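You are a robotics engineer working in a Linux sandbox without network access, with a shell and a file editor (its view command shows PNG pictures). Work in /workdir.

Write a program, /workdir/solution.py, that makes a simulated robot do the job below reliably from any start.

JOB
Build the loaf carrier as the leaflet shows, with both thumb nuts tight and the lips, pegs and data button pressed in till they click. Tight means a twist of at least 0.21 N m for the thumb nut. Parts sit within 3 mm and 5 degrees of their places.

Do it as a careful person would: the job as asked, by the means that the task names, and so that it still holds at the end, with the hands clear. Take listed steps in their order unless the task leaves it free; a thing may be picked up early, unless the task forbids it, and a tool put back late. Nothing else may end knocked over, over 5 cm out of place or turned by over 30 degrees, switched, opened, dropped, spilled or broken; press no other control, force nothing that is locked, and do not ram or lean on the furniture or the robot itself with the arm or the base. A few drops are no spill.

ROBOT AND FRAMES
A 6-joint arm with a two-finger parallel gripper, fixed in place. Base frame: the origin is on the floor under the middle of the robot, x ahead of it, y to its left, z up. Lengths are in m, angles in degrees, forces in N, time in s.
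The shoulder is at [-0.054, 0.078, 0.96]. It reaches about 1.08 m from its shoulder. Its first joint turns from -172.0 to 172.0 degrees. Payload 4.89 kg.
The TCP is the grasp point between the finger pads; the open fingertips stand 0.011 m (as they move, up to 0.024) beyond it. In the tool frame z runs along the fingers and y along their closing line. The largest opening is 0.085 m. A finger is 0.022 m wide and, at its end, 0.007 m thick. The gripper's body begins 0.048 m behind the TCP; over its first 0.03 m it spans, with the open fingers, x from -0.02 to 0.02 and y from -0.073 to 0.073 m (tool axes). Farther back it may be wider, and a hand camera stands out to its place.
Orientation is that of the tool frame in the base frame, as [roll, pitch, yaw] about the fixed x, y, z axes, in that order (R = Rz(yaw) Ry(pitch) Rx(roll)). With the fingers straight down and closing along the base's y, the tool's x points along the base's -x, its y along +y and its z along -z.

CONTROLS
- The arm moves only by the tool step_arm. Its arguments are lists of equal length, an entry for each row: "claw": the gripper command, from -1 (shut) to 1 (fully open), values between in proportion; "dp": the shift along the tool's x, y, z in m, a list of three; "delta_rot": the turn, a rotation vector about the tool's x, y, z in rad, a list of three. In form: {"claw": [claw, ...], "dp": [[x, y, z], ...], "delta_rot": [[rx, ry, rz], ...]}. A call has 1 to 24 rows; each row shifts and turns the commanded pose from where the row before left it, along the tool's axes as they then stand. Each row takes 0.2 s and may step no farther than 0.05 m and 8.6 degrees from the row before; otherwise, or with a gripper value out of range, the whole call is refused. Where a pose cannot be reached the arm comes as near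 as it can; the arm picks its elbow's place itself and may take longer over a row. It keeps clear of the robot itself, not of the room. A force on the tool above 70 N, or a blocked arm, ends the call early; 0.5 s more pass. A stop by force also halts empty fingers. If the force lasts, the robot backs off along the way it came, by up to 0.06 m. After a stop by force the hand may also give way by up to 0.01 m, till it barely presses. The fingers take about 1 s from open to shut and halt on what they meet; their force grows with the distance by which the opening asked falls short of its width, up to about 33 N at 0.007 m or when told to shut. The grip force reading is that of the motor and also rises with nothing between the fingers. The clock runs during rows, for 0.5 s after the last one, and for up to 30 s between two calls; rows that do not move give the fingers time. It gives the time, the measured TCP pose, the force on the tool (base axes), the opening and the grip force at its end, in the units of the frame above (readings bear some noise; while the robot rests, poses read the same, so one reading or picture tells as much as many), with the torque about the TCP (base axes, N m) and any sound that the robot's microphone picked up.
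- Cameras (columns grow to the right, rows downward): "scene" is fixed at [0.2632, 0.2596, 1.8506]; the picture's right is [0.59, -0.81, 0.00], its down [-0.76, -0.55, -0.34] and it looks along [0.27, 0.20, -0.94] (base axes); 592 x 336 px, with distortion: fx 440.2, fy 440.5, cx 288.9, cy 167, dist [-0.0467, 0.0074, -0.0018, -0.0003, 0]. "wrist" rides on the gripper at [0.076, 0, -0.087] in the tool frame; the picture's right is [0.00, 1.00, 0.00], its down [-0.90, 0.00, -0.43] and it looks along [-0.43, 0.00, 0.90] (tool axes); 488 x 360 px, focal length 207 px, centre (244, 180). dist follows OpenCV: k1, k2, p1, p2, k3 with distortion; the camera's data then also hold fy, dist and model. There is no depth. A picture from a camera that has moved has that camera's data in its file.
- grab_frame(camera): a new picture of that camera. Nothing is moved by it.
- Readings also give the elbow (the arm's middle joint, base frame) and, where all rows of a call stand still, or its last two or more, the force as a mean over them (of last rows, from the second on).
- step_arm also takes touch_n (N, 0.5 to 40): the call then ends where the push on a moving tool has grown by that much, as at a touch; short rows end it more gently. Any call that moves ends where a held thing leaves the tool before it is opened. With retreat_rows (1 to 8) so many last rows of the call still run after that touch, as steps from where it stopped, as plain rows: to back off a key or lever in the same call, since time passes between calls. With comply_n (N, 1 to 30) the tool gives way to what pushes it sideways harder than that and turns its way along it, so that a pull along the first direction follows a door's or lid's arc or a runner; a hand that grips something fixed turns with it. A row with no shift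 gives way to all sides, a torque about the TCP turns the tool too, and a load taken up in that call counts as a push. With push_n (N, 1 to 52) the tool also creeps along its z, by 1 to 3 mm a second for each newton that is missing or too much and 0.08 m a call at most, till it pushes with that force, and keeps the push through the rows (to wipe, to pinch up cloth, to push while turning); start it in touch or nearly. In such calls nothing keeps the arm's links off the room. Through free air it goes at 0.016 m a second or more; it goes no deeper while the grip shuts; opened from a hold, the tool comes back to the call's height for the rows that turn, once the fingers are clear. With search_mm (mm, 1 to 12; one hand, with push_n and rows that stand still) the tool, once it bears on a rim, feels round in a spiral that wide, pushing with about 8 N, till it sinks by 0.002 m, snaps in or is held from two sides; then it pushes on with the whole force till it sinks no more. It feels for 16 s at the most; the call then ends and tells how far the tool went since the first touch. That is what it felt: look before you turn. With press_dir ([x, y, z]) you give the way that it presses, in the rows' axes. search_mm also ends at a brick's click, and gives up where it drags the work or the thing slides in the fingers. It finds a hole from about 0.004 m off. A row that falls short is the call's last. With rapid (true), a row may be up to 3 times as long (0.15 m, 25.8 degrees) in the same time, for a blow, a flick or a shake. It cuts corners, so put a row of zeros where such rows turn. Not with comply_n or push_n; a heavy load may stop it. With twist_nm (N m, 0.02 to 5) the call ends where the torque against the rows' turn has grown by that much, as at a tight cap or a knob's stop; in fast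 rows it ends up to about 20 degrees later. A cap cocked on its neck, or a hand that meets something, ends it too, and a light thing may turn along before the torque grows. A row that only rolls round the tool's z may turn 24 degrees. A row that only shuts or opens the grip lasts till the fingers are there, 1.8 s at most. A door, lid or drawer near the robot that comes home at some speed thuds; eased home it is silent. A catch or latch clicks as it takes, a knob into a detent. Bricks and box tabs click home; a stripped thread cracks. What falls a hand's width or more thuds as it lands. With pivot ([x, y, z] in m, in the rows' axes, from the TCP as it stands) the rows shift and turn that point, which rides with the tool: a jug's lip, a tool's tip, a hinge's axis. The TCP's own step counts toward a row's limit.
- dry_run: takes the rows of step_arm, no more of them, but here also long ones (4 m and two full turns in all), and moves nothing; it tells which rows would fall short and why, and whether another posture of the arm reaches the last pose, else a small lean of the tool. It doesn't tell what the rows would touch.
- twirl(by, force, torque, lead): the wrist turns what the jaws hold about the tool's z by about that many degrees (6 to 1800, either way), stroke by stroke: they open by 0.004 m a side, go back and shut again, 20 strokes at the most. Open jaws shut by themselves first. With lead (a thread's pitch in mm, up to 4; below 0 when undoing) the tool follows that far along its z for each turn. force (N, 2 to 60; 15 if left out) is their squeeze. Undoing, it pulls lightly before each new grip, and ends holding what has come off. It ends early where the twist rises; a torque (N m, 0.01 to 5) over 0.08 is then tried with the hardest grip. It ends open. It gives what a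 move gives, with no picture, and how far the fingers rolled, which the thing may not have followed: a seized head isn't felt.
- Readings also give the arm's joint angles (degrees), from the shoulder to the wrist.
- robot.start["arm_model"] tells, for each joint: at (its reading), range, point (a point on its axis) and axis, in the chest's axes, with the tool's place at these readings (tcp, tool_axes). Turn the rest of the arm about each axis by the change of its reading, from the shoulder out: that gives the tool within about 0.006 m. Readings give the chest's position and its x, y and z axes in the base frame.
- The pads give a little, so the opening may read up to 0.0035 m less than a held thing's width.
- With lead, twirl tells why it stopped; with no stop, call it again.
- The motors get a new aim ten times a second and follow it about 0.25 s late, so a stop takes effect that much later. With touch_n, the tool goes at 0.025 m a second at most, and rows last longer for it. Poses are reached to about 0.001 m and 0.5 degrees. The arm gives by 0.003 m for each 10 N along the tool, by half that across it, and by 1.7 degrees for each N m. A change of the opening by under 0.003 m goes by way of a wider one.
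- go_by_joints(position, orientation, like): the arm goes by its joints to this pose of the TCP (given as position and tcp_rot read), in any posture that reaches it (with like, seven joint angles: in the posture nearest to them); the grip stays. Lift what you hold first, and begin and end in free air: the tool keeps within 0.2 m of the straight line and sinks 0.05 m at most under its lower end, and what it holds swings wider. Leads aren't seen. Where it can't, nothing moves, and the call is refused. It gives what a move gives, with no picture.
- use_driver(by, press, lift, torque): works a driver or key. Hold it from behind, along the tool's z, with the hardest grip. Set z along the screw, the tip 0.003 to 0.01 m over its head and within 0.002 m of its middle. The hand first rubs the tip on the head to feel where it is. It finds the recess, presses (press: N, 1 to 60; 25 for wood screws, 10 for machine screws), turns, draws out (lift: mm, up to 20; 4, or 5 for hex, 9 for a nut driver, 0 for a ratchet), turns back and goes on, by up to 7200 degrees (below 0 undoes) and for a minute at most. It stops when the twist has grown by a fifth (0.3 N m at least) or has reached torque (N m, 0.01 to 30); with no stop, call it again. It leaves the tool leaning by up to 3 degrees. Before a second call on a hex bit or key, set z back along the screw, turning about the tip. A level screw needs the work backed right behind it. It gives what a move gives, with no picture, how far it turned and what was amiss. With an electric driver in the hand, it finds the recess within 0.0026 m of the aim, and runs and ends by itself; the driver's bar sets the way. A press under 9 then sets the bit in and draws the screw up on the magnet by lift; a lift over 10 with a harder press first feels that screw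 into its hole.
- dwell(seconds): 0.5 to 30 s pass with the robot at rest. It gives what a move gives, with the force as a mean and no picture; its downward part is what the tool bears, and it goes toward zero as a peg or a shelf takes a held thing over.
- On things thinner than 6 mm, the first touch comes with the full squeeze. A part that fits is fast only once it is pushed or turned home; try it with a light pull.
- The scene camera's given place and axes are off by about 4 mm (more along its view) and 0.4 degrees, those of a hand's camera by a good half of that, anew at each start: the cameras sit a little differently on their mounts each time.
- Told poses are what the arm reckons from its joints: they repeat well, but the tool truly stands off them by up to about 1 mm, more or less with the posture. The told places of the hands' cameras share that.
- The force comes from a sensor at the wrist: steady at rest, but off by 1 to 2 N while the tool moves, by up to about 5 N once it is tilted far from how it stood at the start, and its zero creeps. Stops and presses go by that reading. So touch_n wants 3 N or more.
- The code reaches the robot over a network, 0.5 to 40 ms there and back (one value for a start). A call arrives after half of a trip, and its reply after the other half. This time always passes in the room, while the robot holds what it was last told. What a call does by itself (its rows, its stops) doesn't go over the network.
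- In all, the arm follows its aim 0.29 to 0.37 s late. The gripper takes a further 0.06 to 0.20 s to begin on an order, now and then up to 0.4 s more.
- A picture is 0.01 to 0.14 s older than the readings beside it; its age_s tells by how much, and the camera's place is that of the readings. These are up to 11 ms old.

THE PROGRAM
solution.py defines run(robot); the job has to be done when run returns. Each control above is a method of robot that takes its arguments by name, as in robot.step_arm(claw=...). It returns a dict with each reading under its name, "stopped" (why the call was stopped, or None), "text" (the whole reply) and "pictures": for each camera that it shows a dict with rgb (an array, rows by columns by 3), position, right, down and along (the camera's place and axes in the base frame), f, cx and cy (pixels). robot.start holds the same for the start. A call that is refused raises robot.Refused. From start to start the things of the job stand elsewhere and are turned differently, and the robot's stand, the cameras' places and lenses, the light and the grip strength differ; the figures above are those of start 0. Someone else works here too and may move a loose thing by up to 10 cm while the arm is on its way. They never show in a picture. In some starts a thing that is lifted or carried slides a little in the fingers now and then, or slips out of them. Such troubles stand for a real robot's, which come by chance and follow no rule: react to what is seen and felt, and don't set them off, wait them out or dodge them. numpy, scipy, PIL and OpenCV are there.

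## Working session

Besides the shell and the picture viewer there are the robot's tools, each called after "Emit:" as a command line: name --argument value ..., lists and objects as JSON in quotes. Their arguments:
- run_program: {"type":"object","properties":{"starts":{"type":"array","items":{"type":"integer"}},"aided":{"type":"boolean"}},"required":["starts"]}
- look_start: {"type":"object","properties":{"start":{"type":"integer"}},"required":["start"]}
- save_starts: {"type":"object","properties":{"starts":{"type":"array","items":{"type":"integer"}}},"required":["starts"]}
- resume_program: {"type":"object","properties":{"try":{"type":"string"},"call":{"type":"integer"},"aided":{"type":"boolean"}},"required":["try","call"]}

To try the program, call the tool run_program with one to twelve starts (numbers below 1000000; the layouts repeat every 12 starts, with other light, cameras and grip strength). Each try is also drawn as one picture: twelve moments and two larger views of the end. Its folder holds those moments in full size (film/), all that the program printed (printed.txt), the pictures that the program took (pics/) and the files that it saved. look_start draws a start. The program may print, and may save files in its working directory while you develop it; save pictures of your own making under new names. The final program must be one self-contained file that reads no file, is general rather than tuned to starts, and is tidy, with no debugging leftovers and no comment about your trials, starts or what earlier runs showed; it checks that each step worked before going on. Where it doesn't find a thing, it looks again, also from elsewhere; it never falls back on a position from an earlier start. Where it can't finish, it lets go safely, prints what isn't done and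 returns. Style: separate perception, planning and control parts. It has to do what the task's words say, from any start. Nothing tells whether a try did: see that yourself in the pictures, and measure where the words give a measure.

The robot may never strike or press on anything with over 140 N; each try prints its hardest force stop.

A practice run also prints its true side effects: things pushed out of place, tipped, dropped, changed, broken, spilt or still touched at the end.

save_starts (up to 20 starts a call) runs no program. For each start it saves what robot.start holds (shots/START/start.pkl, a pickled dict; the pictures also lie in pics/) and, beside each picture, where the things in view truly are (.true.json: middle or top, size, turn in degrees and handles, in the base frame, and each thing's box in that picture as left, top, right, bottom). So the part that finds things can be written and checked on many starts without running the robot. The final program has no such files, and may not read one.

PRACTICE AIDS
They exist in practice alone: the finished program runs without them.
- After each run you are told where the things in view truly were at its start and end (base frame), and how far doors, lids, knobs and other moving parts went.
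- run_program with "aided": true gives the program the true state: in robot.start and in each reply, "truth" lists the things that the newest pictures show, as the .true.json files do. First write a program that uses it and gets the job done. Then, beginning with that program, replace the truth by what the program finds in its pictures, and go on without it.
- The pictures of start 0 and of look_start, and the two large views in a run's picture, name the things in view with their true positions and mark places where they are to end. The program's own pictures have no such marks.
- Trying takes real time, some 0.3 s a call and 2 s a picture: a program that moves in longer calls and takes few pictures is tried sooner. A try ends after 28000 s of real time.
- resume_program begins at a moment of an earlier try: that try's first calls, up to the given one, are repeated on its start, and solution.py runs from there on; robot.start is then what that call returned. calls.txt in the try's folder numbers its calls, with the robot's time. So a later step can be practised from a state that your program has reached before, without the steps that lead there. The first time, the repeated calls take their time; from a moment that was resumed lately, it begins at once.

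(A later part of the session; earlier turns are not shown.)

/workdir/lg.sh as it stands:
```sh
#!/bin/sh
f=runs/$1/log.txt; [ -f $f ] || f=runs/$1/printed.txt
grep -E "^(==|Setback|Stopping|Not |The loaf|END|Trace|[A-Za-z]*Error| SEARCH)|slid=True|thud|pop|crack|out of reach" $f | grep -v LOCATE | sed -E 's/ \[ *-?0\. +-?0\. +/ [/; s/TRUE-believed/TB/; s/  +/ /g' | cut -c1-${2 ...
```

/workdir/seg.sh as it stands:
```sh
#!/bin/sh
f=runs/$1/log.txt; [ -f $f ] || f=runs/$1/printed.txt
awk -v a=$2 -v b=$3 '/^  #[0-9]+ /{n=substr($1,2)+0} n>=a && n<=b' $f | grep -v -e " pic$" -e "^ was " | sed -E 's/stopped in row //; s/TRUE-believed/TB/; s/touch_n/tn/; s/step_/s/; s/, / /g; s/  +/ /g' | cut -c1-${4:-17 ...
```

Emit:
run_program --starts '[12,15,16,17,18,19,22,23]' --aided true

```text
start 12: the program ran to its end; ended at 1119 s after 450 calls; force stops 0; side effects: none; picture: runs/023_start12/film.png
truly, at the start (base frame, m): carrier floor middle [0.656, 0.44, 0.819], turned -89.0 degrees; end plate middle [0.66, 0.81, 0.802], turned -90.0 degrees; divider middle [0.49, 0.81, 0.787], turned -90.0 degrees; end plate middle [0.66, 0.73, 0.802], turned -90.0 degrees; divider middle [0.49, 0.73, 0.787], turned -90.0 degrees; fence rod middle [0.615, 0.138, 0.814], turned -90.0 degrees; fence rod middle [0.615, 0.08, 0.814], turned -90.0 degrees; fence rod middle [0.615, 0.022, 0.814], turned -90.0 degrees; fence rod middle [0.675, 0.138, 0.814], turned -90.0 degrees; fence rod middle [0.675, 0.08, 0.814], turned -90.0 degrees; fence rod middle [0.675, 0.022, 0.814], turned -90.0 degrees; top rail middle [0.455, 0.425, 0.756], turned -90.0 degrees; lip strip middle [0.399, 0.695, 0.748], turned -87.0 degrees; lip strip middle [0.486, 0.655,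 0.748], turned 2.0 degrees; lip strip middle [0.52, 0.299, 0.748], turned 75.0 degrees; thumb nut middle [0.419, 0.415, 0.749], turned -143.0 degrees
truly, at the end (base frame, m): carrier floor middle [0.644, 0.432, 0.819], turned -86.0 degrees; end plate middle [0.631, 0.628, 0.815], turned -86.0 degrees; divider middle [0.635, 0.496, 0.788], turned 93.0 degrees; end plate middle [0.656, 0.236, 0.815], turned -86.0 degrees; divider middle [0.644, 0.369, 0.788], turned -86.0 degrees; fence rod middle [0.691, 0.404, 0.815], turned -71.0 degrees; fence rod middle [0.687, 0.468, 0.815], turned -56.0 degrees; fence rod middle [0.683, 0.531, 0.815], turned -41.0 degrees; fence rod middle [0.7, 0.275, 0.815], turned -161.0 degrees; fence rod middle [0.679, 0.595, 0.815], turned -12.0 degrees; fence rod middle [0.696, 0.34, 0.815], turned -56.0 degrees; top rail middle [0.689, 0.435, 0.877], turned -86.0 degrees; lip strip middle [0.587, 0.429, 0.765], turned -87.0 degrees; lip strip middle [0.595, 0.301, 0.765], turned 94.0 degrees; lip strip middle [0.579, 0.556, 0.765], turned 94.0 degrees; thumb nut middle [0.702, 0.24, 0.89], turned 105.0 degrees
#42 Setback: the lip is not between the fingers.
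#450 The loaf carrier is built.
#450 END t1119 calls 450

start 15: the program ran to its end; ended at 1037 s after 433 calls; force stops 0; side effects: none; picture: runs/023_start15/film.png
truly, at the start (base frame, m): carrier floor middle [0.714, 0.358, 0.819], turned -89.0 degrees; end plate middle [0.71, 0.76, 0.802], turned -90.0 degrees; divider middle [0.54, 0.76, 0.787], turned -90.0 degrees; end plate middle [0.71, 0.68, 0.802], turned -90.0 degrees; divider middle [0.54, 0.68, 0.787], turned -90.0 degrees; fence rod middle [0.665, 0.088, 0.814], turned -90.0 degrees; fence rod middle [0.665, 0.03, 0.814], turned -90.0 degrees; fence rod middle [0.665, -0.028, 0.814], turned -90.0 degrees; fence rod middle [0.725, 0.088, 0.814], turned -90.0 degrees; fence rod middle [0.725, 0.03, 0.814], turned -90.0 degrees; fence rod middle [0.725, -0.028, 0.814], turned -90.0 degrees; top rail middle [0.505, 0.375, 0.756], turned -90.0 degrees; lip strip middle [0.582, 0.521, 0.748], turned -112.0 degrees; lip strip middle [0.814, 0.224, 0.748], turned -91.0 degrees; lip strip middle [0.579, -0.127, 0.748], turned -38.0 degrees; thumb nut middle [0.544, 0.042, 0.765], turned -18.0 degrees
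truly, at the end (base frame, m): carrier floor middle [0.709, 0.357, 0.819], turned -87.0 degrees; end plate middle [0.699, 0.552, 0.815], turned -87.0 degrees; divider middle [0.701, 0.42, 0.788], turned 93.0 degrees; end plate middle [0.718, 0.161, 0.815], turned -87.0 degrees; divider middle [0.707, 0.293, 0.788], turned -87.0 degrees; fence rod middle [0.756, 0.328, 0.815], turned -72.0 degrees; fence rod middle [0.753, 0.392, 0.815], turned -57.0 degrees; fence rod middle [0.75, 0.455, 0.815], turned -57.0 degrees; fence rod middle [0.762, 0.199, 0.815], turned -162.0 degrees; fence rod middle [0.759, 0.264, 0.815], turned -57.0 degrees; fence rod middle [0.747, 0.519, 0.815], turned -12.0 degrees; top rail middle [0.755, 0.359, 0.877], turned -87.0 degrees; lip strip middle [0.652, 0.354, 0.765], turned -88.0 degrees; lip strip middle [0.658, 0.226, 0.765], turned -87.0 degrees; lip strip middle [0.645, 0.482, 0.765], turned 92.0 degrees; thumb nut middle [0.745, 0.555, 0.89], turned -13.0 degrees
#433 The loaf carrier is built.
#433 END t1037 calls 433

start 16: the program ran to its end; ended at 1100 s after 471 calls; force stops 0; side effects: none; picture: runs/023_start16/film.png
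truly, at the start (base frame, m): carrier floor middle [0.75, 0.375, 0.819], turned -90.0 degrees; end plate middle [0.76, 0.76, 0.802], turned -90.0 degrees; divider middle [0.59, 0.76, 0.787], turned -90.0 degrees; end plate middle [0.76, 0.68, 0.802], turned -90.0 degrees; divider middle [0.59, 0.68, 0.787], turned -90.0 degrees; fence rod middle [0.715, 0.088, 0.814], turned -90.0 degrees; fence rod middle [0.715, 0.03, 0.814], turned -90.0 degrees; fence rod middle [0.715, -0.028, 0.814], turned -90.0 degrees; fence rod middle [0.775, 0.088, 0.814], turned -90.0 degrees; fence rod middle [0.775, 0.03, 0.814], turned -90.0 degrees; fence rod middle [0.775, -0.028, 0.814], turned -90.0 degrees; top rail middle [0.555, 0.375, 0.756], turned -90.0 degrees; lip strip middle [0.628, 0.616, 0.748], turned 169.0 degrees; lip strip middle [0.617, 0.415, 0.748], turned -66.0 degrees; lip strip middle [0.926, 0.126, 0.748], turned -1.0 degrees; thumb nut middle [0.82, -0.063, 0.749], turned 0.0 degrees
truly, at the end (base frame, m): carrier floor middle [0.723, 0.353, 0.819], turned -83.0 degrees; end plate middle [0.7, 0.548, 0.815], turned -83.0 degrees; divider middle [0.711, 0.416, 0.788], turned 97.0 degrees; end plate middle [0.746, 0.159, 0.815], turned -83.0 degrees; divider middle [0.726, 0.29, 0.788], turned -83.0 degrees; fence rod middle [0.773, 0.327, 0.815], turned -69.0 degrees; fence rod middle [0.757, 0.454, 0.815], turned -53.0 degrees; fence rod middle [0.765, 0.391, 0.815], turned -53.0 degrees; fence rod middle [0.788, 0.2, 0.815], turned -158.0 degrees; fence rod middle [0.78, 0.264, 0.815], turned -68.0 degrees; fence rod middle [0.749, 0.518, 0.815], turned 7.0 degrees; top rail middle [0.768, 0.359, 0.877], turned -83.0 degrees; lip strip middle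 [0.666, 0.346, 0.765], turned -83.0 degrees; lip strip middle [0.651, 0.473, 0.765], turned -83.0 degrees; lip strip middle [0.682, 0.219, 0.765], turned 97.0 degrees; thumb nut middle [0.745, 0.553, 0.89], turned 24.0 degrees
#365 Setback: the nut does not look as expected.
#471 The loaf carrier is built.
#471 END t1100 calls 471

start 17: the program ran to its end; ended at 476 s after 240 calls; force stops 0; side effects: wc divider0 on the floor; picture: runs/023_start17/film.png
truly, at the start (base frame, m): carrier floor middle [0.654, 0.462, 0.819], turned -91.0 degrees; end plate middle [0.66, 0.81, 0.802], turned -90.0 degrees; divider middle [0.49, 0.81, 0.787], turned -90.0 degrees; end plate middle [0.66, 0.73, 0.802], turned -90.0 degrees; divider middle [0.49, 0.73, 0.787], turned -90.0 degrees; fence rod middle [0.615, 0.138, 0.814], turned -90.0 degrees; fence rod middle [0.615, 0.08, 0.814], turned -90.0 degrees; fence rod middle [0.615, 0.022, 0.814], turned -90.0 degrees; fence rod middle [0.675, 0.138, 0.814], turned -90.0 degrees; fence rod middle [0.675, 0.08, 0.814], turned -90.0 degrees; fence rod middle [0.675, 0.022, 0.814], turned -90.0 degrees; top rail middle [0.455, 0.425, 0.756], turned -90.0 degrees; lip strip middle [0.522, 0.603, 0.748], turned -83.0 degrees; lip strip middle [0.546, 0.328, 0.748], turned -84.0 degrees; lip strip middle [0.838, 0.094, 0.748], turned -50.0 degrees; thumb nut middle [0.508, 0.072, 0.765], turned -172.0 degrees
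truly, at the end (base frame, m): carrier floor middle [0.636, 0.443, 0.819], turned -87.0 degrees; end plate middle [0.66, 0.81, 0.802], turned -90.0 degrees; divider middle [0.062, 0.592, 0.005], turned 36.0 degrees; end plate middle [0.66, 0.73, 0.802], turned -90.0 degrees; divider middle [0.636, 0.379, 0.788], turned -86.0 degrees; fence rod middle [0.615, 0.138, 0.814], turned -90.0 degrees; fence rod middle [0.615, 0.08, 0.814], turned -90.0 degrees; fence rod middle [0.615, 0.022, 0.814], turned -90.0 degrees; fence rod middle [0.675, 0.138, 0.814], turned -90.0 degrees; fence rod middle [0.675, 0.08, 0.814], turned -90.0 degrees; fence rod middle [0.675, 0.022, 0.814], turned -90.0 degrees; top rail middle [0.455, 0.425, 0.756], turned -90.0 degrees; lip strip middle [0.579, 0.44, 0.765], turned -87.0 degrees; lip strip middle [0.572, 0.567, 0.765], turned -86.0 degrees; lip strip middle [0.587, 0.312, 0.765], turned 94.0 degrees; thumb nut middle [0.508, 0.072, 0.765], turned -172.0 degrees
#123 Setback: a part has slipped in the fingers.
#239 Stopping: a divider is nowhere to be seen.
#240 Not mounted and fast: 1 x divider, 2 x end plate, 6 x rod, 1 x rail, 2 x nut, 1 x button, 2 x peg.
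#240 END t476 calls 240

start 18: the program ran to its end; ended at 1074 s after 457 calls; force stops 0; side effects: none; picture: runs/023_start18/film.png
truly, at the start (base frame, m): carrier floor middle [0.75, 0.406, 0.819], turned -89.0 degrees; end plate middle [0.76, 0.81, 0.802], turned -90.0 degrees; divider middle [0.59, 0.81, 0.787], turned -90.0 degrees; end plate middle [0.76, 0.73, 0.802], turned -90.0 degrees; divider middle [0.59, 0.73, 0.787], turned -90.0 degrees; fence rod middle [0.715, 0.138, 0.814], turned -90.0 degrees; fence rod middle [0.715, 0.08, 0.814], turned -90.0 degrees; fence rod middle [0.715, 0.022, 0.814], turned -90.0 degrees; fence rod middle [0.775, 0.138, 0.814], turned -90.0 degrees; fence rod middle [0.775, 0.08, 0.814], turned -90.0 degrees; fence rod middle [0.775, 0.022, 0.814], turned -90.0 degrees; top rail middle [0.555, 0.425, 0.756], turned -90.0 degrees; lip strip middle [0.836, 0.648, 0.748], turned 176.0 degrees; lip strip middle [0.852, 0.441, 0.748], turned 95.0 degrees; lip strip middle [0.617, 0.55, 0.748], turned -81.0 degrees; thumb nut middle [0.553, -0.015, 0.752], turned -57.0 degrees
truly, at the end (base frame, m): carrier floor middle [0.712, 0.388, 0.819], turned -78.0 degrees; end plate middle [0.754, 0.197, 0.815], turned -77.0 degrees; divider middle [0.695, 0.45, 0.788], turned -78.0 degrees; end plate middle [0.671, 0.58, 0.815], turned -78.0 degrees; divider middle [0.721, 0.325, 0.788], turned 102.0 degrees; fence rod middle [0.764, 0.367, 0.815], turned -77.0 degrees; fence rod middle [0.75, 0.43, 0.815], turned -63.0 degrees; fence rod middle [0.737, 0.492, 0.815], turned -48.0 degrees; fence rod middle [0.792, 0.241, 0.815], turned -137.0 degrees; fence rod middle [0.723, 0.554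, 0.815], turned -3.0 degrees; fence rod middle [0.777, 0.304, 0.815], turned -62.0 degrees; top rail middle [0.757, 0.398, 0.877], turned -78.0 degrees; lip strip middle [0.684, 0.251, 0.765], turned 102.0 degrees; lip strip middle [0.656, 0.376, 0.765], turned 102.0 degrees; lip strip middle [0.629, 0.501, 0.765], turned -78.0 degrees; thumb nut middle [0.715, 0.59, 0.89], turned 30.0 degrees
#457 The loaf carrier is built.
#457 END t1074 calls 457

start 19: the program ran to its end; ended at 1142 s after 487 calls; force stops 0; side effects: none; picture: runs/023_start19/film.png
truly, at the start (base frame, m): carrier floor middle [0.65, 0.375, 0.819], turned -90.0 degrees; end plate middle [0.66, 0.76, 0.802], turned -90.0 degrees; divider middle [0.49, 0.76, 0.787], turned -90.0 degrees; end plate middle [0.66, 0.68, 0.802], turned -90.0 degrees; divider middle [0.49, 0.68, 0.787], turned -90.0 degrees; fence rod middle [0.615, 0.088, 0.814], turned -90.0 degrees; fence rod middle [0.615, 0.03, 0.814], turned -90.0 degrees; fence rod middle [0.615, -0.028, 0.814], turned -90.0 degrees; fence rod middle [0.675, 0.088, 0.814], turned -90.0 degrees; fence rod middle [0.675, 0.03, 0.814], turned -90.0 degrees; fence rod middle [0.675, -0.028, 0.814], turned -90.0 degrees; top rail middle [0.455, 0.375, 0.756], turned -90.0 degrees; lip strip middle [0.532, 0.448, 0.748], turned 74.0 degrees; lip strip middle [0.406, 0.475, 0.748], turned 85.0 degrees; lip strip middle [0.529, -0.128, 0.748], turned 176.0 degrees; thumb nut middle [0.716, 0.06, 0.749], turned 133.0 degrees
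truly, at the end (base frame, m): carrier floor middle [0.649, 0.375, 0.819], turned -90.0 degrees; end plate middle [0.649, 0.571, 0.815], turned -89.0 degrees; divider middle [0.645, 0.439, 0.788], turned -90.0 degrees; end plate middle [0.65, 0.179, 0.815], turned -90.0 degrees; divider middle [0.645, 0.311, 0.788], turned -90.0 degrees; fence rod middle [0.695, 0.343, 0.815], turned -75.0 degrees; fence rod middle [0.695, 0.471, 0.815], turned -45.0 degrees; fence rod middle [0.695, 0.407, 0.815], turned -60.0 degrees; fence rod middle [0.695, 0.215, 0.815], turned -162.0 degrees; fence rod middle [0.695, 0.535, 0.815], turned 0.0 degrees; fence rod middle [0.695, 0.279, 0.815], turned -60.0 degrees; top rail middle [0.694, 0.374, 0.877], turned -90.0 degrees; lip strip middle [0.592, 0.247, 0.765], turned 90.0 degrees; lip strip middle [0.592, 0.375, 0.765], turned 90.0 degrees; lip strip middle [0.592, 0.503, 0.765], turned -90.0 degrees; thumb nut middle [0.695, 0.179, 0.89], turned -78.0 degrees
#319 Setback: a part has slipped in the fingers.
#344 Setback: the nut does not look as expected.
#487 The loaf carrier is built.
#487 END t1142 calls 487

start 22: the program ran to its end; ended at 1242 s after 532 calls; force stops 0; side effects: none; picture: runs/023_start22/film.png
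truly, at the start (base frame, m): carrier floor middle [0.628, 0.431, 0.819], turned -86.0 degrees; end plate middle [0.61, 0.81, 0.802], turned -90.0 degrees; divider middle [0.44, 0.81, 0.787], turned -90.0 degrees; end plate middle [0.61, 0.73, 0.802], turned -90.0 degrees; divider middle [0.44, 0.73, 0.787], turned -90.0 degrees; fence rod middle [0.565, 0.138, 0.814], turned -90.0 degrees; fence rod middle [0.565, 0.08, 0.814], turned -90.0 degrees; fence rod middle [0.565, 0.022, 0.814], turned -90.0 degrees; fence rod middle [0.625, 0.138, 0.814], turned -90.0 degrees; fence rod middle [0.625, 0.08, 0.814], turned -90.0 degrees; fence rod middle [0.625, 0.022, 0.814], turned -90.0 degrees; top rail middle [0.405, 0.425, 0.756], turned -90.0 degrees; lip strip middle [0.358, 0.613, 0.748], turned 85.0 degrees; lip strip middle [0.482, 0.406, 0.748], turned -132.0 degrees; lip strip middle [0.365, 0.139, 0.748], turned -72.0 degrees; thumb nut middle [0.459, 0.265, 0.749], turned -98.0 degrees
truly, at the end (base frame, m): carrier floor middle [0.627, 0.431, 0.819], turned -86.0 degrees; end plate middle [0.612, 0.626, 0.815], turned -86.0 degrees; divider middle [0.618, 0.495, 0.788], turned -86.0 degrees; end plate middle [0.641, 0.236, 0.815], turned -85.0 degrees; divider middle [0.627, 0.367, 0.788], turned -86.0 degrees; fence rod middle [0.676, 0.403, 0.815], turned -70.0 degrees; fence rod middle [0.67, 0.467, 0.815], turned -55.0 degrees; fence rod middle [0.667, 0.531, 0.815], turned -41.0 degrees; fence rod middle [0.685, 0.275, 0.815], turned -146.0 degrees; fence rod middle [0.662, 0.594, 0.815], turned -11.0 degrees; fence rod middle [0.68, 0.339, 0.815], turned -58.0 degrees; top rail middle [0.673, 0.434, 0.877], turned -86.0 degrees; lip strip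 middle [0.58, 0.3, 0.765], turned 94.0 degrees; lip strip middle [0.57, 0.427, 0.765], turned -86.0 degrees; lip strip middle [0.561, 0.555, 0.765], turned -86.0 degrees; thumb nut middle [0.659, 0.63, 0.89], turned -103.0 degrees
#118 Setback: a part has slipped in the fingers.
#251 Setback: a part has slipped in the fingers.
#461 Setback: the peg could not be taken where it lay.
#483 Setback: a part has slipped in the fingers.
#532 The loaf carrier is built.
#532 END t1242 calls 532

start 23: the program ran to its end; ended at 1104 s after 464 calls; force stops 0; side effects: none; picture: runs/023_start23/film.png
truly, at the start (base frame, m): carrier floor middle [0.636, 0.37, 0.819], turned -90.0 degrees; end plate middle [0.61, 0.81, 0.802], turned -90.0 degrees; divider middle [0.44, 0.81, 0.787], turned -90.0 degrees; end plate middle [0.61, 0.73, 0.802], turned -90.0 degrees; divider middle [0.44, 0.73, 0.787], turned -90.0 degrees; fence rod middle [0.565, 0.138, 0.814], turned -90.0 degrees; fence rod middle [0.565, 0.08, 0.814], turned -90.0 degrees; fence rod middle [0.565, 0.022, 0.814], turned -90.0 degrees; fence rod middle [0.625, 0.138, 0.814], turned -90.0 degrees; fence rod middle [0.625, 0.08, 0.814], turned -90.0 degrees; fence rod middle [0.625, 0.022, 0.814], turned -90.0 degrees; top rail middle [0.405, 0.425, 0.756], turned -90.0 degrees; lip strip middle [0.502, 0.565, 0.748], turned 94.0 degrees; lip strip middle [0.464, 0.477, 0.748], turned -93.0 degrees; lip strip middle [0.531, 0.272, 0.748], turned -98.0 degrees; thumb nut middle [0.53, 0.377, 0.749], turned -157.0 degrees
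truly, at the end (base frame, m): carrier floor middle [0.635, 0.37, 0.819], turned -90.0 degrees; end plate middle [0.634, 0.174, 0.815], turned -91.0 degrees; divider middle [0.632, 0.434, 0.788], turned -90.0 degrees; end plate middle [0.636, 0.565, 0.815], turned -90.0 degrees; divider middle [0.631, 0.306, 0.788], turned -91.0 degrees; fence rod middle [0.681, 0.338, 0.815], turned -75.0 degrees; fence rod middle [0.681, 0.402, 0.815], turned -75.0 degrees; fence rod middle [0.681, 0.466, 0.815], turned -45.0 degrees; fence rod middle [0.681, 0.21, 0.815], turned 149.0 degrees; fence rod middle [0.682, 0.53, 0.815], turned -30.0 degrees; fence rod middle [0.68, 0.274, 0.815], turned -60.0 degrees; top rail middle [0.681, 0.369, 0.877], turned -90.0 degrees; lip strip middle [0.578, 0.37, 0.765], turned 90.0 degrees; lip strip middle [0.579, 0.498, 0.765], turned -90.0 degrees; lip strip middle [0.577, 0.242, 0.765], turned 90.0 degrees; thumb nut middle [0.682, 0.566, 0.89], turned 161.0 degrees
#464 The loaf carrier is built.
#464 END t1104 calls 464
```

```bash
cd /workdir; ./seg.sh 023_start17 112 128 230; ls runs/023_start17 runs/023_start17/film
```

```text
 #112 t212 s1 [635.8 378.3 825.5] [-179.9 -0.3 -176.6] F[-0.2 0.2 0.3] T[-0.03 -0.03 -0.01] w17.9 
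 #113 t214 s6 [636. 378.3 870.5] [-179.9 -0.3 -176.6] F[-0.2 -0.2 0.1] T[0.03 -0.03 -0.02] w17.9 
 floor 0.78 floor [636.3 442.1 756.1] [-0. -0. 3.5] m0.00 TB [-0.3 0.8 0.4] yaw -87.0 tilt 0
 height 0.6 divider [636.2 378. 756.1] [-0. -0. 3.5] m0.79 TB [-0.2 1. 0.4] yaw -86.0 tilt 0
== t214 #114 CARRY divider [491. 808.5 756. ] [ 0. -0. 0.2] m0.78 -> floor cost 0.6 lean 15 open 26
 #115 t220 s24 [504.1 780.9 902.5] [-177.5 -13.4 -13.5] F[-0.2 -1.3 0.5] T[0.18 -0.04 0.04] w26.0 
 #116 t222 s6 [476.6 808.7 867.8] [-180.0 -14.8 0.1] F[0.2 -1.0 0.1] T[0.16 0.02 0.03] w26.0 
 track divider [491.1 809.3 755.9] [ -0. 0. 180.] m0.75 TB [-1.1 0.7 -0.4] yaw -90.0 tilt 0
 #118 t223 s2 [480.3 809.6 856.7] [-180.0 -14.8 0.1] F[-0.6 -1.4 0.5] T[0.2 -0.08 0.05] w26.0 
 #119 t225 s7 tn=8 [488.5 809.1 823.3] [-180.0 -14.7 0.1] F[-0.2 -0.6 0.2] T[0.1 -0.03 0.02] w26.0 
 #120 t226 s1 [488.4 809.1 823.2] [-180.0 -14.8 0.1] F[-0.1 -0.6 0.2] T[0.1 -0.01 0.02] w10.0 
 #121 t228 s6 [488.7 809.2 841.3] [180.0 -14.7 0.1] F[-0.1 -0.8 -1.1] T[0.12 -0.03 0.01] w10.0 
 hand slid=False divider(hand) [-16.9 -0. 67. ] [-180. 15. -180.] m0.73 TB [-0.8 1.1 1.4] yaw -90.0 tilt 0
 #123 t232 s24 [546.5 685.5 903.4] [-178.5 -4.4 -71.5] F[0.1 -0.4 0.2] T[0.05 -0.01 0.0] w0.0 14: the held thing left the tool; the commanded pose is now the measured one heard=thud
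Setback: a part has slipped in the fingers.
 #124 t233 s3 [545.8 686.8 903.2] [-178.5 -4.4 -71.0] F[-0.2 -0.2 0.3] T[0.04 -0.02 0.0] w0.0 heard=thud
== t233 #124 REVIEW [546. 686. 903.]
== t233 #124 LOCATE_FLOOR
 #125 t237 s16 [615.1 563.5 943. ] [179.9 19.1 -175.9] F[0.4 -0.8 0.1] T[0.12 0.05 0.04] w85.2 
 #127 t240 s11 [628.4 321.4 944. ] [-179.9 18.9 -176.7] F[0.3 -0.8 -0.1] T[0.12 0.03 0.02] w85.2 
runs/023_start17:
calls.txt
film
film.png
log.txt
pics
printed.txt
solution.py
states.pkl

runs/023_start17/film:
00_0s.png
01_31s.png
02_59s.png
03_90s.png
04_115s.png
05_138s.png
06_172s.png
07_204s.png
08_266s.png
09_317s.png
10_410s.png
11_476s.png
```

```bash
cd /workdir; cat src/50_reach.py
```

```text
# ======================================================================
# Planning, part 1: what the arm can reach and where it can pass
# ======================================================================

class Chain:
    """Closed-form kinematics of the arm, in the elbow-up posture that it starts in."""

    ELBOW_FOLD = 150.0      # folded further, or with the wrist nearer the column than ...
    COLUMN_ROOM = 0.13      # ... this, the arm meets itself

    def __init__(self, start):
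        model = start['arm_model']
        real = [i for i, axis in enumerate(model['axis']) if any(axis)]
        points, axes = np.array(model['point'])[real], unit(np.array(model['axis'])[real])
        across = lambda d: np.linalg.norm(d - (d @ axes[1]) * axes[1])
        self.base = points[0] + start['chest position']
        self.upper, self.fore = across(points[2] - points[1]), across(points[3] - points[2])
        self.offset = (points[4] - points[0]) @ axes[1]
        self.wrist = (points[4] - points[5]) @ axes[4]
        self.hand = (model['tcp'] - points[4]) @ axes[5]
        limits = np.array(model['range'])[real] + (4.0, -4.0)
        limits[2, 1], limits[4] = self.ELBOW_FOLD, (20.0, 160.0)
        self.limits = np.radians(limits)

    @staticmethod
    def _plane(q1):
        """The unit vectors along and across the arm's plane."""
        c, s = np.cos(q1), np.sin(q1)
        return np.stack([c, s, 0 * c], -1), np.stack([-s, c, 0 * c], -1)

    def joints(self, poses):
        """Joint angles for tool poses, and the reach to spare (negative: not reachable)."""
        poses = np.reshape(poses, (-1, 4, 4))
        dot = lambda a, b: (a * b).sum(axis=1)
        x, z = poses[:, :3, 0], poses[:, :3, 2]
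        centre = poses[:, :3, 3] - self.hand * z - self.base
        radius = np.maximum(np.hypot(centre[:, 0], centre[:, 1]), self.offset)
        q1 = np.arctan2(centre[:, 1], centre[:, 0]) - np.arcsin(self.offset / radius)
        u, v = self._plane(q1)
        n = unit(np.cross(z, v))
        out, up = dot(centre - self.wrist * n, u), (centre - self.wrist * n)[:, 2]
        far = np.hypot(out, up)
        q3 = np.arccos(np.clip((far ** 2 - self.upper ** 2 - self.fore ** 2)
                               / (2 * self.upper * self.fore), -1, 1))
        q2 = np.arctan2(out, up) - np.arctan2(self.fore * np.sin(q3),
                                              self.upper + self.fore * np.cos(q3))
        q4 = wrap(q2 + q3 - np.arctan2(dot(n, u), n[:, 2]), 2 * np.pi) + np.pi / 2
        q5 = np.arccos(np.clip(dot(z, v), -1, 1))
        q6 = np.arctan2(-dot(x, np.cross(z, n)), -dot(x, n))
        q = np.stack([q1, q2, q3, q4, q5, q6], 1)
        inside = (q > self.limits[:, 0]) & (q < self.limits[:, 1])
        inside[:, 2] = q3 < self.limits[2, 1]
        fine = inside.all(axis=1) & (out > self.COLUMN_ROOM)
        return q, np.where(fine, self.upper + self.fore - far, -1.0)

    def spare(self, poses):
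        return self.joints(poses)[1]

    def _links(self, q):
        u, v = self._plane(q[:, 0])
        way = lambda a: np.sin(a)[:, None] * u + np.cos(a)[:, None] * Z
        pitch = q[:, 1] + q[:, 2] - q[:, 3] + np.pi / 2
        elbow = self.base + self.upper * way(q[:, 1])
        end = elbow + self.fore * way(q[:, 1] + q[:, 2])
        z = np.sin(q[:, 4:5]) * way(pitch + np.pi / 2) + np.cos(q[:, 4:5]) * v
        return elbow, end, v, way(pitch), z

    def poses(self, q):
        _, end, v, n, z = self._links(q)
        x = -np.cos(q[:, 5:]) * n - np.sin(q[:, 5:]) * np.cross(z, n)
        T = np.tile(np.eye(4), (len(q), 1, 1))
        T[:, :3, :3] = np.stack([x, np.cross(z, x), z], 2)
        T[:, :3, 3] = end + self.offset * v + self.wrist * n + self.hand * z
        return T

    BALL = 0.052

    def balls(self, q):
        """Centres of balls that cover the forearm and the wrist."""
        elbow, end, v, n, z = self._links(q)
        centre = end + self.offset * v + self.wrist * n
        chain = [elbow + s * (end - elbow) for s in np.linspace(0.3, 1, 7)]
        chain += [end + s * v for s in (-0.02, 0.05, 0.1, 0.15)]
        chain += [centre + s * n for s in (-0.125, -0.05, 0.02)]
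        chain += [centre + s * z for s in (-0.025, 0.03, 0.07)]
        return np.stack(chain, 1)


class Cloud:
    """Points on a moving body, in bundles so that the far ones are dismissed at once."""

    def __init__(self, points, cell=0.025):
        self.points = points
        self.label = np.unique(np.floor(points / cell), axis=0, return_inverse=True)[1].ravel()
        count = np.bincount(self.label)
        self.centres = np.stack([np.bincount(self.label, c) / count for c in points.T], 1)
        self.radii = np.zeros(len(count))
        np.maximum.at(self.radii, self.label,
                      np.linalg.norm(points - self.centres[self.label], axis=1))
        self.middle = points.mean(axis=0)
        self.size = np.linalg.norm(points - self.middle, axis=1).max()

    def clearance(self, T, solids, enough):
        """The least distance to the solids with the body at T, capped at `enough`."""
        solids = solids.near(apply(T, self.middle), self.size + enough)
        close = solids.distances(apply(T, self.centres)) - self.radii < enough
        if not close.any():
            return enough
        points = apply(T, self.points[close.any(axis=0)[self.label]])
        return min(enough, solids.subset(close.any(axis=1)).distance(points).min())


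@lru_cache(maxsize=64)
def _hand_cloud(opening):
    fingers = finger_solids(opening)
    slim = fingers.frames[:, 2, 3] > fingertip_z(opening) - 0.03
    return Cloud(np.vstack([fingers.subset(slim).skin(0.004), fingers.subset(~slim).skin(0.007),
                            PALM.skin(0.009), CAMERA_BODY.skin(0.007)]))


def hand_cloud(opening):
    return _hand_cloud(round(float(opening), 3))


@lru_cache(maxsize=None)
def part_cloud(kind):
    return Cloud(SHAPES[kind].skin)


LEAST_SPARE = 0.004


class Space:
    """The free space for the hand, with a given opening and load, among some things."""

    def __init__(self, chain, things, opening, load=None):
        self.chain, self.hand, self.load = chain, hand_cloud(opening), load
        self.solids = Solids.join([BENCH] + [t.solids() for t in things if t is not load])

    def opened(self, opening):
        other = copy.copy(self)
        other.hand = hand_cloud(opening)
        return other

    def clearance(self, tool, enough, with_load=True):
        q, spare = self.chain.joints(tool)
        if spare[0] < 0:
            return -1.0
        arm = self.solids.distance(self.chain.balls(q)[0]).min() - self.chain.BALL
        least = min(arm, self.hand.clearance(tool, self.solids, enough))
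        if self.load is not None and with_load:
            cloud = part_cloud(self.load.kind)
            least = min(least, cloud.clearance(tool @ self.load.grip, self.solids, enough))
        return least

    def passes(self, path, wanted):
        order = np.argsort((np.arange(len(path)) + 4) % 8, kind='stable')
        return all(self.clearance(path[i], wanted + 1e-4) >= wanted for i in order)

    @staticmethod
    def line(start, goal, step=0.008):
        distance, angle = gap(start, goal)
        count = int(max(distance / step, angle / 3, 1)) + 1
        return [blend(start, goal, s) for s in np.linspace(0, 1, count + 1)[1:]]

    def arc(self, start, goal):
        """The way on which all joints turn evenly."""
        (a, b), _ = self.chain.joints([start, goal])
        count = int(max(np.abs(b - a) @ (0.8, 0.6, 0.5, 0.3, 0.3, 0.2) / 0.012,
                        np.degrees(np.abs(b - a).max()) / 3)) + 2
        return list(self.chain.poses(a + np.linspace(0, 1, count + 1)[1:-1, None] * (b - a))) + [goal]

    def climb(self, tool, height=0.42, step=0.007):
        """Poses upward from a pose, each drawn in or out as far as the arm's reach asks."""
        inward = unit((self.chain.base - tool[:3, 3]) * (1, 1, 0))
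        draws, path = np.r_[0:0.3:0.003, 0:-0.2:-0.003], [tool]
        least = min(0.012, self.chain.spare(tool)[0]) - 1e-6
        for rise in np.arange(step, height + step / 2, step):
            poses = np.tile(tool, (len(draws), 1, 1))
            poses[:, :3, 3] += rise * Z + draws[:, None] * inward
            poses = poses[self.chain.spare(poses) > least]
            if not len(poses) or gap(poses[0], path[-1])[0] > 0.04:
                break
            path.append(poses[0])
        return path

    def direct(self, start, goal):
        """The way that turns the tool as the arc does, but keeps the TCP on a straight line."""
        arc = self.arc(start, goal)
        points = np.linspace(start[:3, 3], goal[:3, 3], len(arc) + 1)[1:]
        path = [pose(point, T[:3, :3]) for point, T in zip(points, arc)]
        return path if self.chain.spare(path).min() > LEAST_SPARE else arc

    def _margin(self, tool):
        """The room that is asked for on the way to or from a pose."""
        return float(min(0.005, self.clearance(tool, 0.006) - 0.001))

    def way_out(self, tool):
        """Poses that lead from a pose up into the open, stepping aside first if need be,
        each with the room round it."""
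        asides = [-0.045 * tool[:3, 2]] + [r * turn(Z, a) @ X for r in (0.012, 0.03)
                                           for a in range(0, 360, 60)]
        margin, ways = self._margin(tool), []
        for path in itertools.chain([[]], (self.line(tool, shifted(tool, by)) for by in asides)):
            path = [tool] + path
            path += self.climb(path[-1])[1:]
            room = list(itertools.takewhile(margin.__le__, (self.clearance(T, 0.05) for T in path)))
            ways.append((path, room))
            if len(room) == len(path) or max(room, default=0) > 0.04:
                break
        return max(ways, key=lambda way: max(way[1], default=0))

    def route(self, start, goal):
        """Poses from start to goal: up, across and down again, no higher than need be.
        None if there is no way."""
        distance, angle = gap(start, goal)
        if (distance < 0.07 and angle < 40
                and self.passes(self.line(start, goal), min(self._margin(start), self._margin(goal)))):
            return self.line(start, goal)
        (up, down), rooms = zip(self.way_out(start), self.way_out(goal))
        crossings = (self.direct, self.arc) if self.load else (self.arc,)
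        for wanted, crossing in itertools.product((0.04, 0.025, 0.012), crossings):
            stops = [[i for i in range(0, len(room), 4) if room[i] >= wanted] for room in rooms]
            for i, j in sorted(itertools.product(*stops), key=sum):
                across = crossing(up[i], down[j])
                if self.passes(across, wanted):
                    return up[1:i + 1] + across + down[:j][::-1]
        return None


def facing(yaw, lean=0.0):
    """The tool's orientation with the fingers down and leaning toward `yaw`;
    the camera rides on the opposite side."""
    return turn(Z, yaw) @ turn(Y, -lean) @ np.diag([-1.0, 1.0, -1.0])
```

```bash
cd /workdir; for f in runs/0{17,18,19,20,21,23}_start*/log.txt; do grep -H -n -B3 -A0 "Setback: a part has slipped" $f | grep -E "left the tool|w0\.|w[0-9]\.[0-9] " | cut -c1-210; done; echo; for r in 023_start19 023_start22; do echo $r; ./lg.sh $r 170 | grep -B2 -A4 Setback; done
```

```text
runs/020_start22/log.txt-320-  #160 t308 step_16  [461.7 770.1 971. ] [179.8, 44.8, -179.6] F[-2.3, -1.4, -2.2] T[0.11, -0.42, 0.15] w0.0 stopped in row 12: the held thing left the tool; the commanded pose is n
runs/021_start13/log.txt-830-  #501 t1165 step_24  [ 815.6 -189.4  984.3] [179.9, -44.8, 89.9] F[-1.3, 1.1, 1.5] T[-0.1, -0.19, -0.08] w0.0 stopped in row 9: the held thing left the tool; the commanded pose is 
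runs/023_start17/log.txt-194-  #123 t232 step_24  [546.5 685.5 903.4] [-178.5, -4.4, -71.5] F[0.1, -0.4, 0.2] T[0.05, -0.01, 0.0] w0.0 stopped in row 14: the held thing left the tool; the commanded pose is now 
runs/023_start19/log.txt-535-  #319 t552 step_23  [712.9 121.4 983.8] [-179.6, 0.0, -176.4] F[0.0, 1.1, 0.0] T[-0.06, 0.02, 0.01] w0.0 stopped in row 10: the held thing left the tool; the commanded pose is now 
runs/023_start22/log.txt-190-  #118 t222 step_24  [483.3 731.2 930.7] [-178.6, -3.5, -43.8] F[0.9, -0.6, 0.4] T[0.05, 0.08, 0.0] w0.0 stopped in row 10: the held thing left the tool; the commanded pose is now t
runs/023_start22/log.txt-417-  #251 t469 step_20  [ 642.9  132.8 1055.1] [-179.6, -0.2, 176.9] F[-0.2, 1.1, -0.8] T[-0.13, -0.02, 0.0] w0.0 stopped in row 10: the held thing left the tool; the commanded pose is
runs/023_start22/log.txt-807-  #482 t1156 step_9 touch_n=7 [474.8 147.6 805.2] [-179.9, 44.7, 150.1] F[-7.9, 2.2, 7.9] T[-0.07, -0.33, 0.08] w0.0 stopped in row 5: touch 
runs/023_start22/log.txt-808-  #483 t1157 step_2  [476.9 146.9 813.1] [-179.8, 44.6, 150.1] F[-2.6, -0.9, -0.9] T[0.01, -0.36, 0.18] w0.0 stopped in row 2: the held thing left the tool; the commanded pose is no

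023_start19
== t505 #287 CARRY rail [454.6 374.1 752.3] [-0.1] m0.93 -> floor cost 0.2 lean 0 open 56
== t538 #311 CARRY nut [715.7 58.9 740. ] [0.] m0.72 -> floor cost 0.7 lean 0 open 48
Setback: a part has slipped in the fingers.
== t553 #320 REVIEW [713. 121. 984.]
== t595 #342 CARRY nut [833.8 65.1 740. ] [-0.] m0.81 -> floor cost 0.0 lean 0 open 48
Setback: the nut does not look as expected.
== t600 #344 REVIEW [834. 63. 749.]
== t612 #352 CARRY nut [869.9 62.8 739.9] [-0.] m0.77 -> floor cost 0.0 lean 0 open 48
== t640 #367 TIGHTEN nut [694.7 570.5 880.7] [0.] m0.73
== t818 #382 CARRY nut [848.5 59.2 745.9] [ 0. 41.3 -164.4] m0.74 -> bench cost 0.1 lean 0 open 48
023_start22
== t205 #109 CARRY divider [439.6 810.6 756. ] [0.6] m0.72 -> floor cost 0.4 lean 7 open 26
 hand slid=True divider(hand) [-9.2 0.1 78.2] [-180. 7.6 -180. ] m0.64 TB [-0.3 0.3 -3.8] yaw -90.0 tilt 0
Setback: a part has slipped in the fingers.
== t223 #119 REVIEW [483. 731. 931.]
== t257 #135 CARRY divider [446.4 796.2 766.9] [ 1.2 -0.1 -8.5] m0.70 -> floor cost 0.2 lean 0 open 26
== t285 #152 CARRY end plate [609.5 730.8 744.1] [0.1] m0.85 -> floor cost 0.3 lean 15 open 32
== t324 #172 CARRY end plate [609.1 810.8 744. ] [0.3] m0.80 -> floor cost 1.1 lean 45 open 32
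--
== t430 #227 CARRY rod [565.8 138.5 755.9] [0.2] m0.68 -> floor cost 0.0 lean 0 open 28
== t455 #243 CARRY rod [625.7 22.8 756. ] [0.2] m0.66 -> floor cost 0.0 lean 0 open 28
Setback: a part has slipped in the fingers.
== t470 #252 REVIEW [ 643. 133. 1055.]
== t502 #268 CARRY rod [624.8 23. 755.9] [0.1] m0.61 -> floor cost 0.0 lean 0 open 28
== t527 #283 CARRY rod [625.6 80.8 756. ] [0.2] m0.57 -> floor cost 0.1 lean 0 open 28
== t553 #300 CARRY rod [625.4 138.8 756. ] [0.2] m0.50 -> floor cost 0.1 lean 0 open 28
--
== t1073 #438 CARRY peg [554.5 174.3 747.2] [-0.] m0.75 -> floor cost 2.8 lean 7 open 36
== t1100 #455 RAKE peg [629.2 -74.9 768.4] [ 180. 0. -180.] m0.68 by [22. 14. 0.] force 0
Setback: the peg could not be taken where it lay.
== t1120 #461 REVIEW [629. -75. 758.]
== t1134 #469 CARRY peg [641. -67. 749.8] [-32.6 90. 0. ] m0.68 -> rod rack cost 7.8 lean 45 open 36
Setback: a part has slipped in the fingers.
== t1158 #484 REVIEW [475. 148. 805.]
== t1186 #500 CARRY peg [491.3 137.4 755.9] [0.1] m0.68 -> floor cost 0.0 lean 0 open 36
== t1213 #517 INSPECT_CARRIER
The loaf carrier is built.grep: runs/017_start*/log.txt: No such file or directory
grep: runs/018_start*/log.txt: No such file or directory
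grep: runs/019_start*/log.txt: No such file or directory
```

```bash
cd /workdir; grep -n -A3 -B3 "^123\|^ *123" runs/023_start17/calls.txt | cut -c1-400; cat runs/023_start17/printed.txt | cut -c1-300
```

```text
120-120 226.1 s step_arm
121-121 228.1 s step_arm
122-122 228.1 s grab_frame
123:123 231.6 s step_arm
124-124 232.9 s step_arm
125-125 237.0 s step_arm
126-126 237.1 s grab_frame
#123 Setback: a part has slipped in the fingers.
#239 Stopping: a divider is nowhere to be seen.
#240 Not mounted and fast: 1 x divider, 2 x end plate, 6 x rod, 1 x rail, 2 x nut, 1 x button, 2 x peg.
#240 END t476 calls 240
```

```bash
cd /workdir; cat rp.py t32.py; ls runs/023_start17/pics | head -8; ./seg.sh 023_start22 114 119 200; ./seg.sh 023_start22 248 252 200;  ./seg.sh 023_start19 316 320 200
```

```text
# replay helpers for logged runs
from dv import *
import pickle,re,os,sys
def nums(s): return np.array(re.findall(r'-?\d+\.?\d*',s),float)
def mk(p,e): return pose(p/1000,Rotation.from_euler('xyz',e,True).as_matrix())
class Run:
    def __init__(s,name):
        s.name=name; s.L=open(f'runs/{name}/log.txt').read().split('\n'); s.st=pickle.load(open(f'runs/{name}/states.pkl','rb'))
        files=sorted(glob.glob(f'runs/{name}/pics/*_wrist.png'),key=lambda f:int(os.path.basename(f).split('_')[0]))[1:]
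        s.pics={}; w=85.3; k=0
        for i,l in enumerate(s.L):
            m=re.search(r' w(\d+\.\d)',l)
            if m and l.startswith('  #'): w=float(m.group(1))
            if l.endswith(' pic') and k<len(files): s.pics[int(l.split()[0][1:])]=(i,files[k],w/1000); k+=1
        s.first=s.st[min(s.st)]; s.mount=Mount(); s.mount.error=s.first['mount']
    def view(s,n):
        i,f,w=s.pics[n]; v=View(load_cam(f),None,w,s.mount); v.tool=v.told@inverse(s.first['seat']); return v
    def eyes(s,n):
        st=s.st[max(k for k in s.st if k<=n)]; sc=Scene(bench=st['bench'])
        for k,T,pl,fa in st['things']:
            t=Thing(k,T); t.place,t.fast=pl,fa; sc.things.append(t)
        e=Eyes.__new__(Eyes); e.scene=sc; e.mount=s.mount; e.palette=Palette.__new__(Palette); e.palette.bench=st['palette']; return e
    def hovers(s):
        for n,(i,f,w) in s.pics.items():
            if i+3<len(s.L) and s.L[i+2].startswith(' hand ') and s.L[i+3].startswith(' floor'):
                m=re.match(r' hand slid=\w+ (.*)\(hand\) \[(.*?)\] \[(.*?)\]',s.L[i+2]); kind=m.group(1); G=mk(nums(m.group(2)),nums(m.group(3)))
                m=re.match(r' floor \S+ floor \[(.*?)\] \[(.*?)\]',s.L[i+3]); F=mk(nums(m.group(1)),nums(m.group(2)))
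                lefts=[]
                for l in s.L[i+4:i+40]:
                    if l.startswith(' left'): lefts.append(float(l.split()[1]))
                    if 'SEARCH' in l: lefts.append('S')
                    if l.endswith('pic'): break
                yield n,kind,G,F,lefts
def parse_thing(l):
    m=re.search(r'(lip|divider|end plate|rod|rail|nut|peg|button|floor)(\(hand\))? \[(.*?)\] \[(.*?)\]',l)
    t=Thing(m.group(1),mk(nums(m.group(3)),nums(m.group(4))))
    if m.group(2): t.grip=t.T
    return t
CM=np.array([(0,0,0),(0,160,0),(255,255,255),(150,150,150),(60,60,60),(0,0,255),(0,255,255),(255,0,0),(255,0,255),(0,128,255)],np.uint8)
from rp import *
R=Run('022_start15'); e=R.eyes(751); sc=e.scene
start=pickle.load(open(glob.glob('shots/*/start.pkl')[0],'rb'))
ch=Chain(start); print(ch.base)
import json
print(open('runs/022_start15/calls.txt').read()[:600])
pl=Planner(ch,sc.things); st=Strategy(pl,sc)
nut=sc.loose('nut')[0]; nut.T=mk(np.array([757.3,150,750.2]),[0,64.8,-50.2])
mv=st.parking(nut); print(mv.cost,mv.hold.lean,len(mv.site.goals))
nut.grip=mk(np.array([2.5,-0.1,38.9]),[180,-15.1,180])
tool=mk(np.array([775.9,124.3,840]),[180,-49.9,114.9]); nut.T=tool@nut.grip
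d=pl.drop(nut,nut.grip,0.0315,mv.site,slack=0.002); goal=shifted(d.goal@d.spin@inverse(nut.grip),HOVER*Z)
sp=pl.space(0.0315,nut)
print(np.degrees(ch.joints([tool,goal])[0]).round(0),ch.spare([tool,goal]),goal[:3,3])
print(sp.clearance(tool,0.05),sp.clearance(goal,0.05),len(sp.climb(tool)),len(sp.climb(goal)), sp.route(tool,goal) is not None)
print([round(sp.clearance(T,0.05),3) for T in sp.climb(tool)[::4]])
print([round(sp.clearance(T,0.05),3) for T in sp.climb(goal)[::4]])
a=sp.arc(sp.climb(tool)[20],sp.climb(goal)[30]); print([round(sp.clearance(T,0.05),3) for T in a[::3]])
for t in sc.things:
    if t is nut: continue
    s1=Space(ch,[t],0.0315,nut); c=s1.clearance(tool,0.03)
    if c<0.029: print(show(t),c, 'arm',(t.solids().distance(ch.balls(ch.joints(tool)[0])[0])-ch.BALL).round(3))
000_scene.json
000_scene.png
000_wrist.json
000_wrist.png
001_wrist.json
001_wrist.png
005_wrist.json
005_wrist.png
 #114 t215 s7 tn=8 [437.9 809.8 823.1] [179.9 -7.1 0.1] F[-0.5 -0.2 -0.2] T[0.03 -0.07 0.01] w26.5 
 #115 t217 s1 [437.9 809.8 823.1] [179.9 -7.0 0.0] F[-0.4 0.2 0.3] T[-0.01 -0.04 0.0] w9.9 
 #116 t219 s6 [438.2 809.7 841.2] [179.9 -7.1 0.1] F[-0.9 0.2 -0.6] T[-0.02 -0.12 -0.01] w9.9 
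 hand slid=True divider(hand) [-9.2 0.1 78.2] [-180. 7.6 -180. ] m0.64 TB [-0.3 0.3 -3.8] yaw -90.0 tilt 0
 #118 t222 s24 [483.3 731.2 930.7] [-178.6 -3.5 -43.8] F[0.9 -0.6 0.4] T[0.05 0.08 0.0] w0.0 10: the held thing left the tool; the commanded pose is now the measured one 
Setback: a part has slipped in the fingers.
 #119 t223 s3 [481.7 732. 931.1] [-178.6 -3.5 -43.5] F[-0.3 0.3 -0.2] T[-0.04 -0.04 -0.01] w0.0 
== t223 #119 REVIEW [483. 731. 931.]
 #248 t464 s1 [624.9 23.1 864.6] [-179.9 -0.2 165.0] F[-0.4 0.0 0.2] T[0.0 -0.05 0.01] w12.0 
 #249 t466 s6 [624.9 23.1 882.7] [-179.9 -0.2 165.0] F[0.2 0.4 -0.4] T[-0.06 0.03 0.0] w12.0 
 hand slid=False rod(hand) [ -0.7 -0. 109.3] [ 180. 0. -180.] m0.49 TB [-0.5 -0.9 0.2] yaw -90.0 tilt 0
 #251 t469 s20 [ 642.9 132.8 1055.1] [-179.6 -0.2 176.9] F[-0.2 1.1 -0.8] T[-0.13 -0.02 0.0] w0.0 10: the held thing left the tool; the commanded pose is now the measured one 
Setback: a part has slipped in the fingers.
 #252 t470 s3 [ 643. 130.5 1055.4] [-179.6 -0.1 176.7] F[-0.4 -0.1 0.1] T[0.02 -0.04 0.01] w0.0 
== t470 #252 REVIEW [ 643. 133. 1055.]
 #316 t547 s1 [714.8 59.2 771.1] [-179.8 0.0 179.7] F[-0.2 0.0 1.1] T[0.0 -0.02 0.02] w31.2 
 #317 t549 s6 [714.9 59.4 788.9] [-179.8 0.0 179.7] F[0.2 -0.3 -0.5] T[0.06 0.04 0.0] w31.2 
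 hand slid=False nut(hand) [-1.6 -0. 31.5] [-180. -0. -180.] m0.77 TB [-0.7 0. 0.9] yaw 133.0 tilt 0
 #319 t552 s23 [712.9 121.4 983.8] [-179.6 0.0 -176.4] F[0.0 1.1 0.0] T[-0.06 0.02 0.01] w0.0 10: the held thing left the tool; the commanded pose is now the measured one 
Setback: a part has slipped in the fingers.
 #320 t553 s3 [713.1 117.9 984.1] [-179.5 0.0 -176.7] F[0.0 -0.1 0.0] T[0.04 0.0 0.01] w0.0 
== t553 #320 REVIEW [713. 121. 984.]
== t553 #320 LOCATE_FLOOR
```

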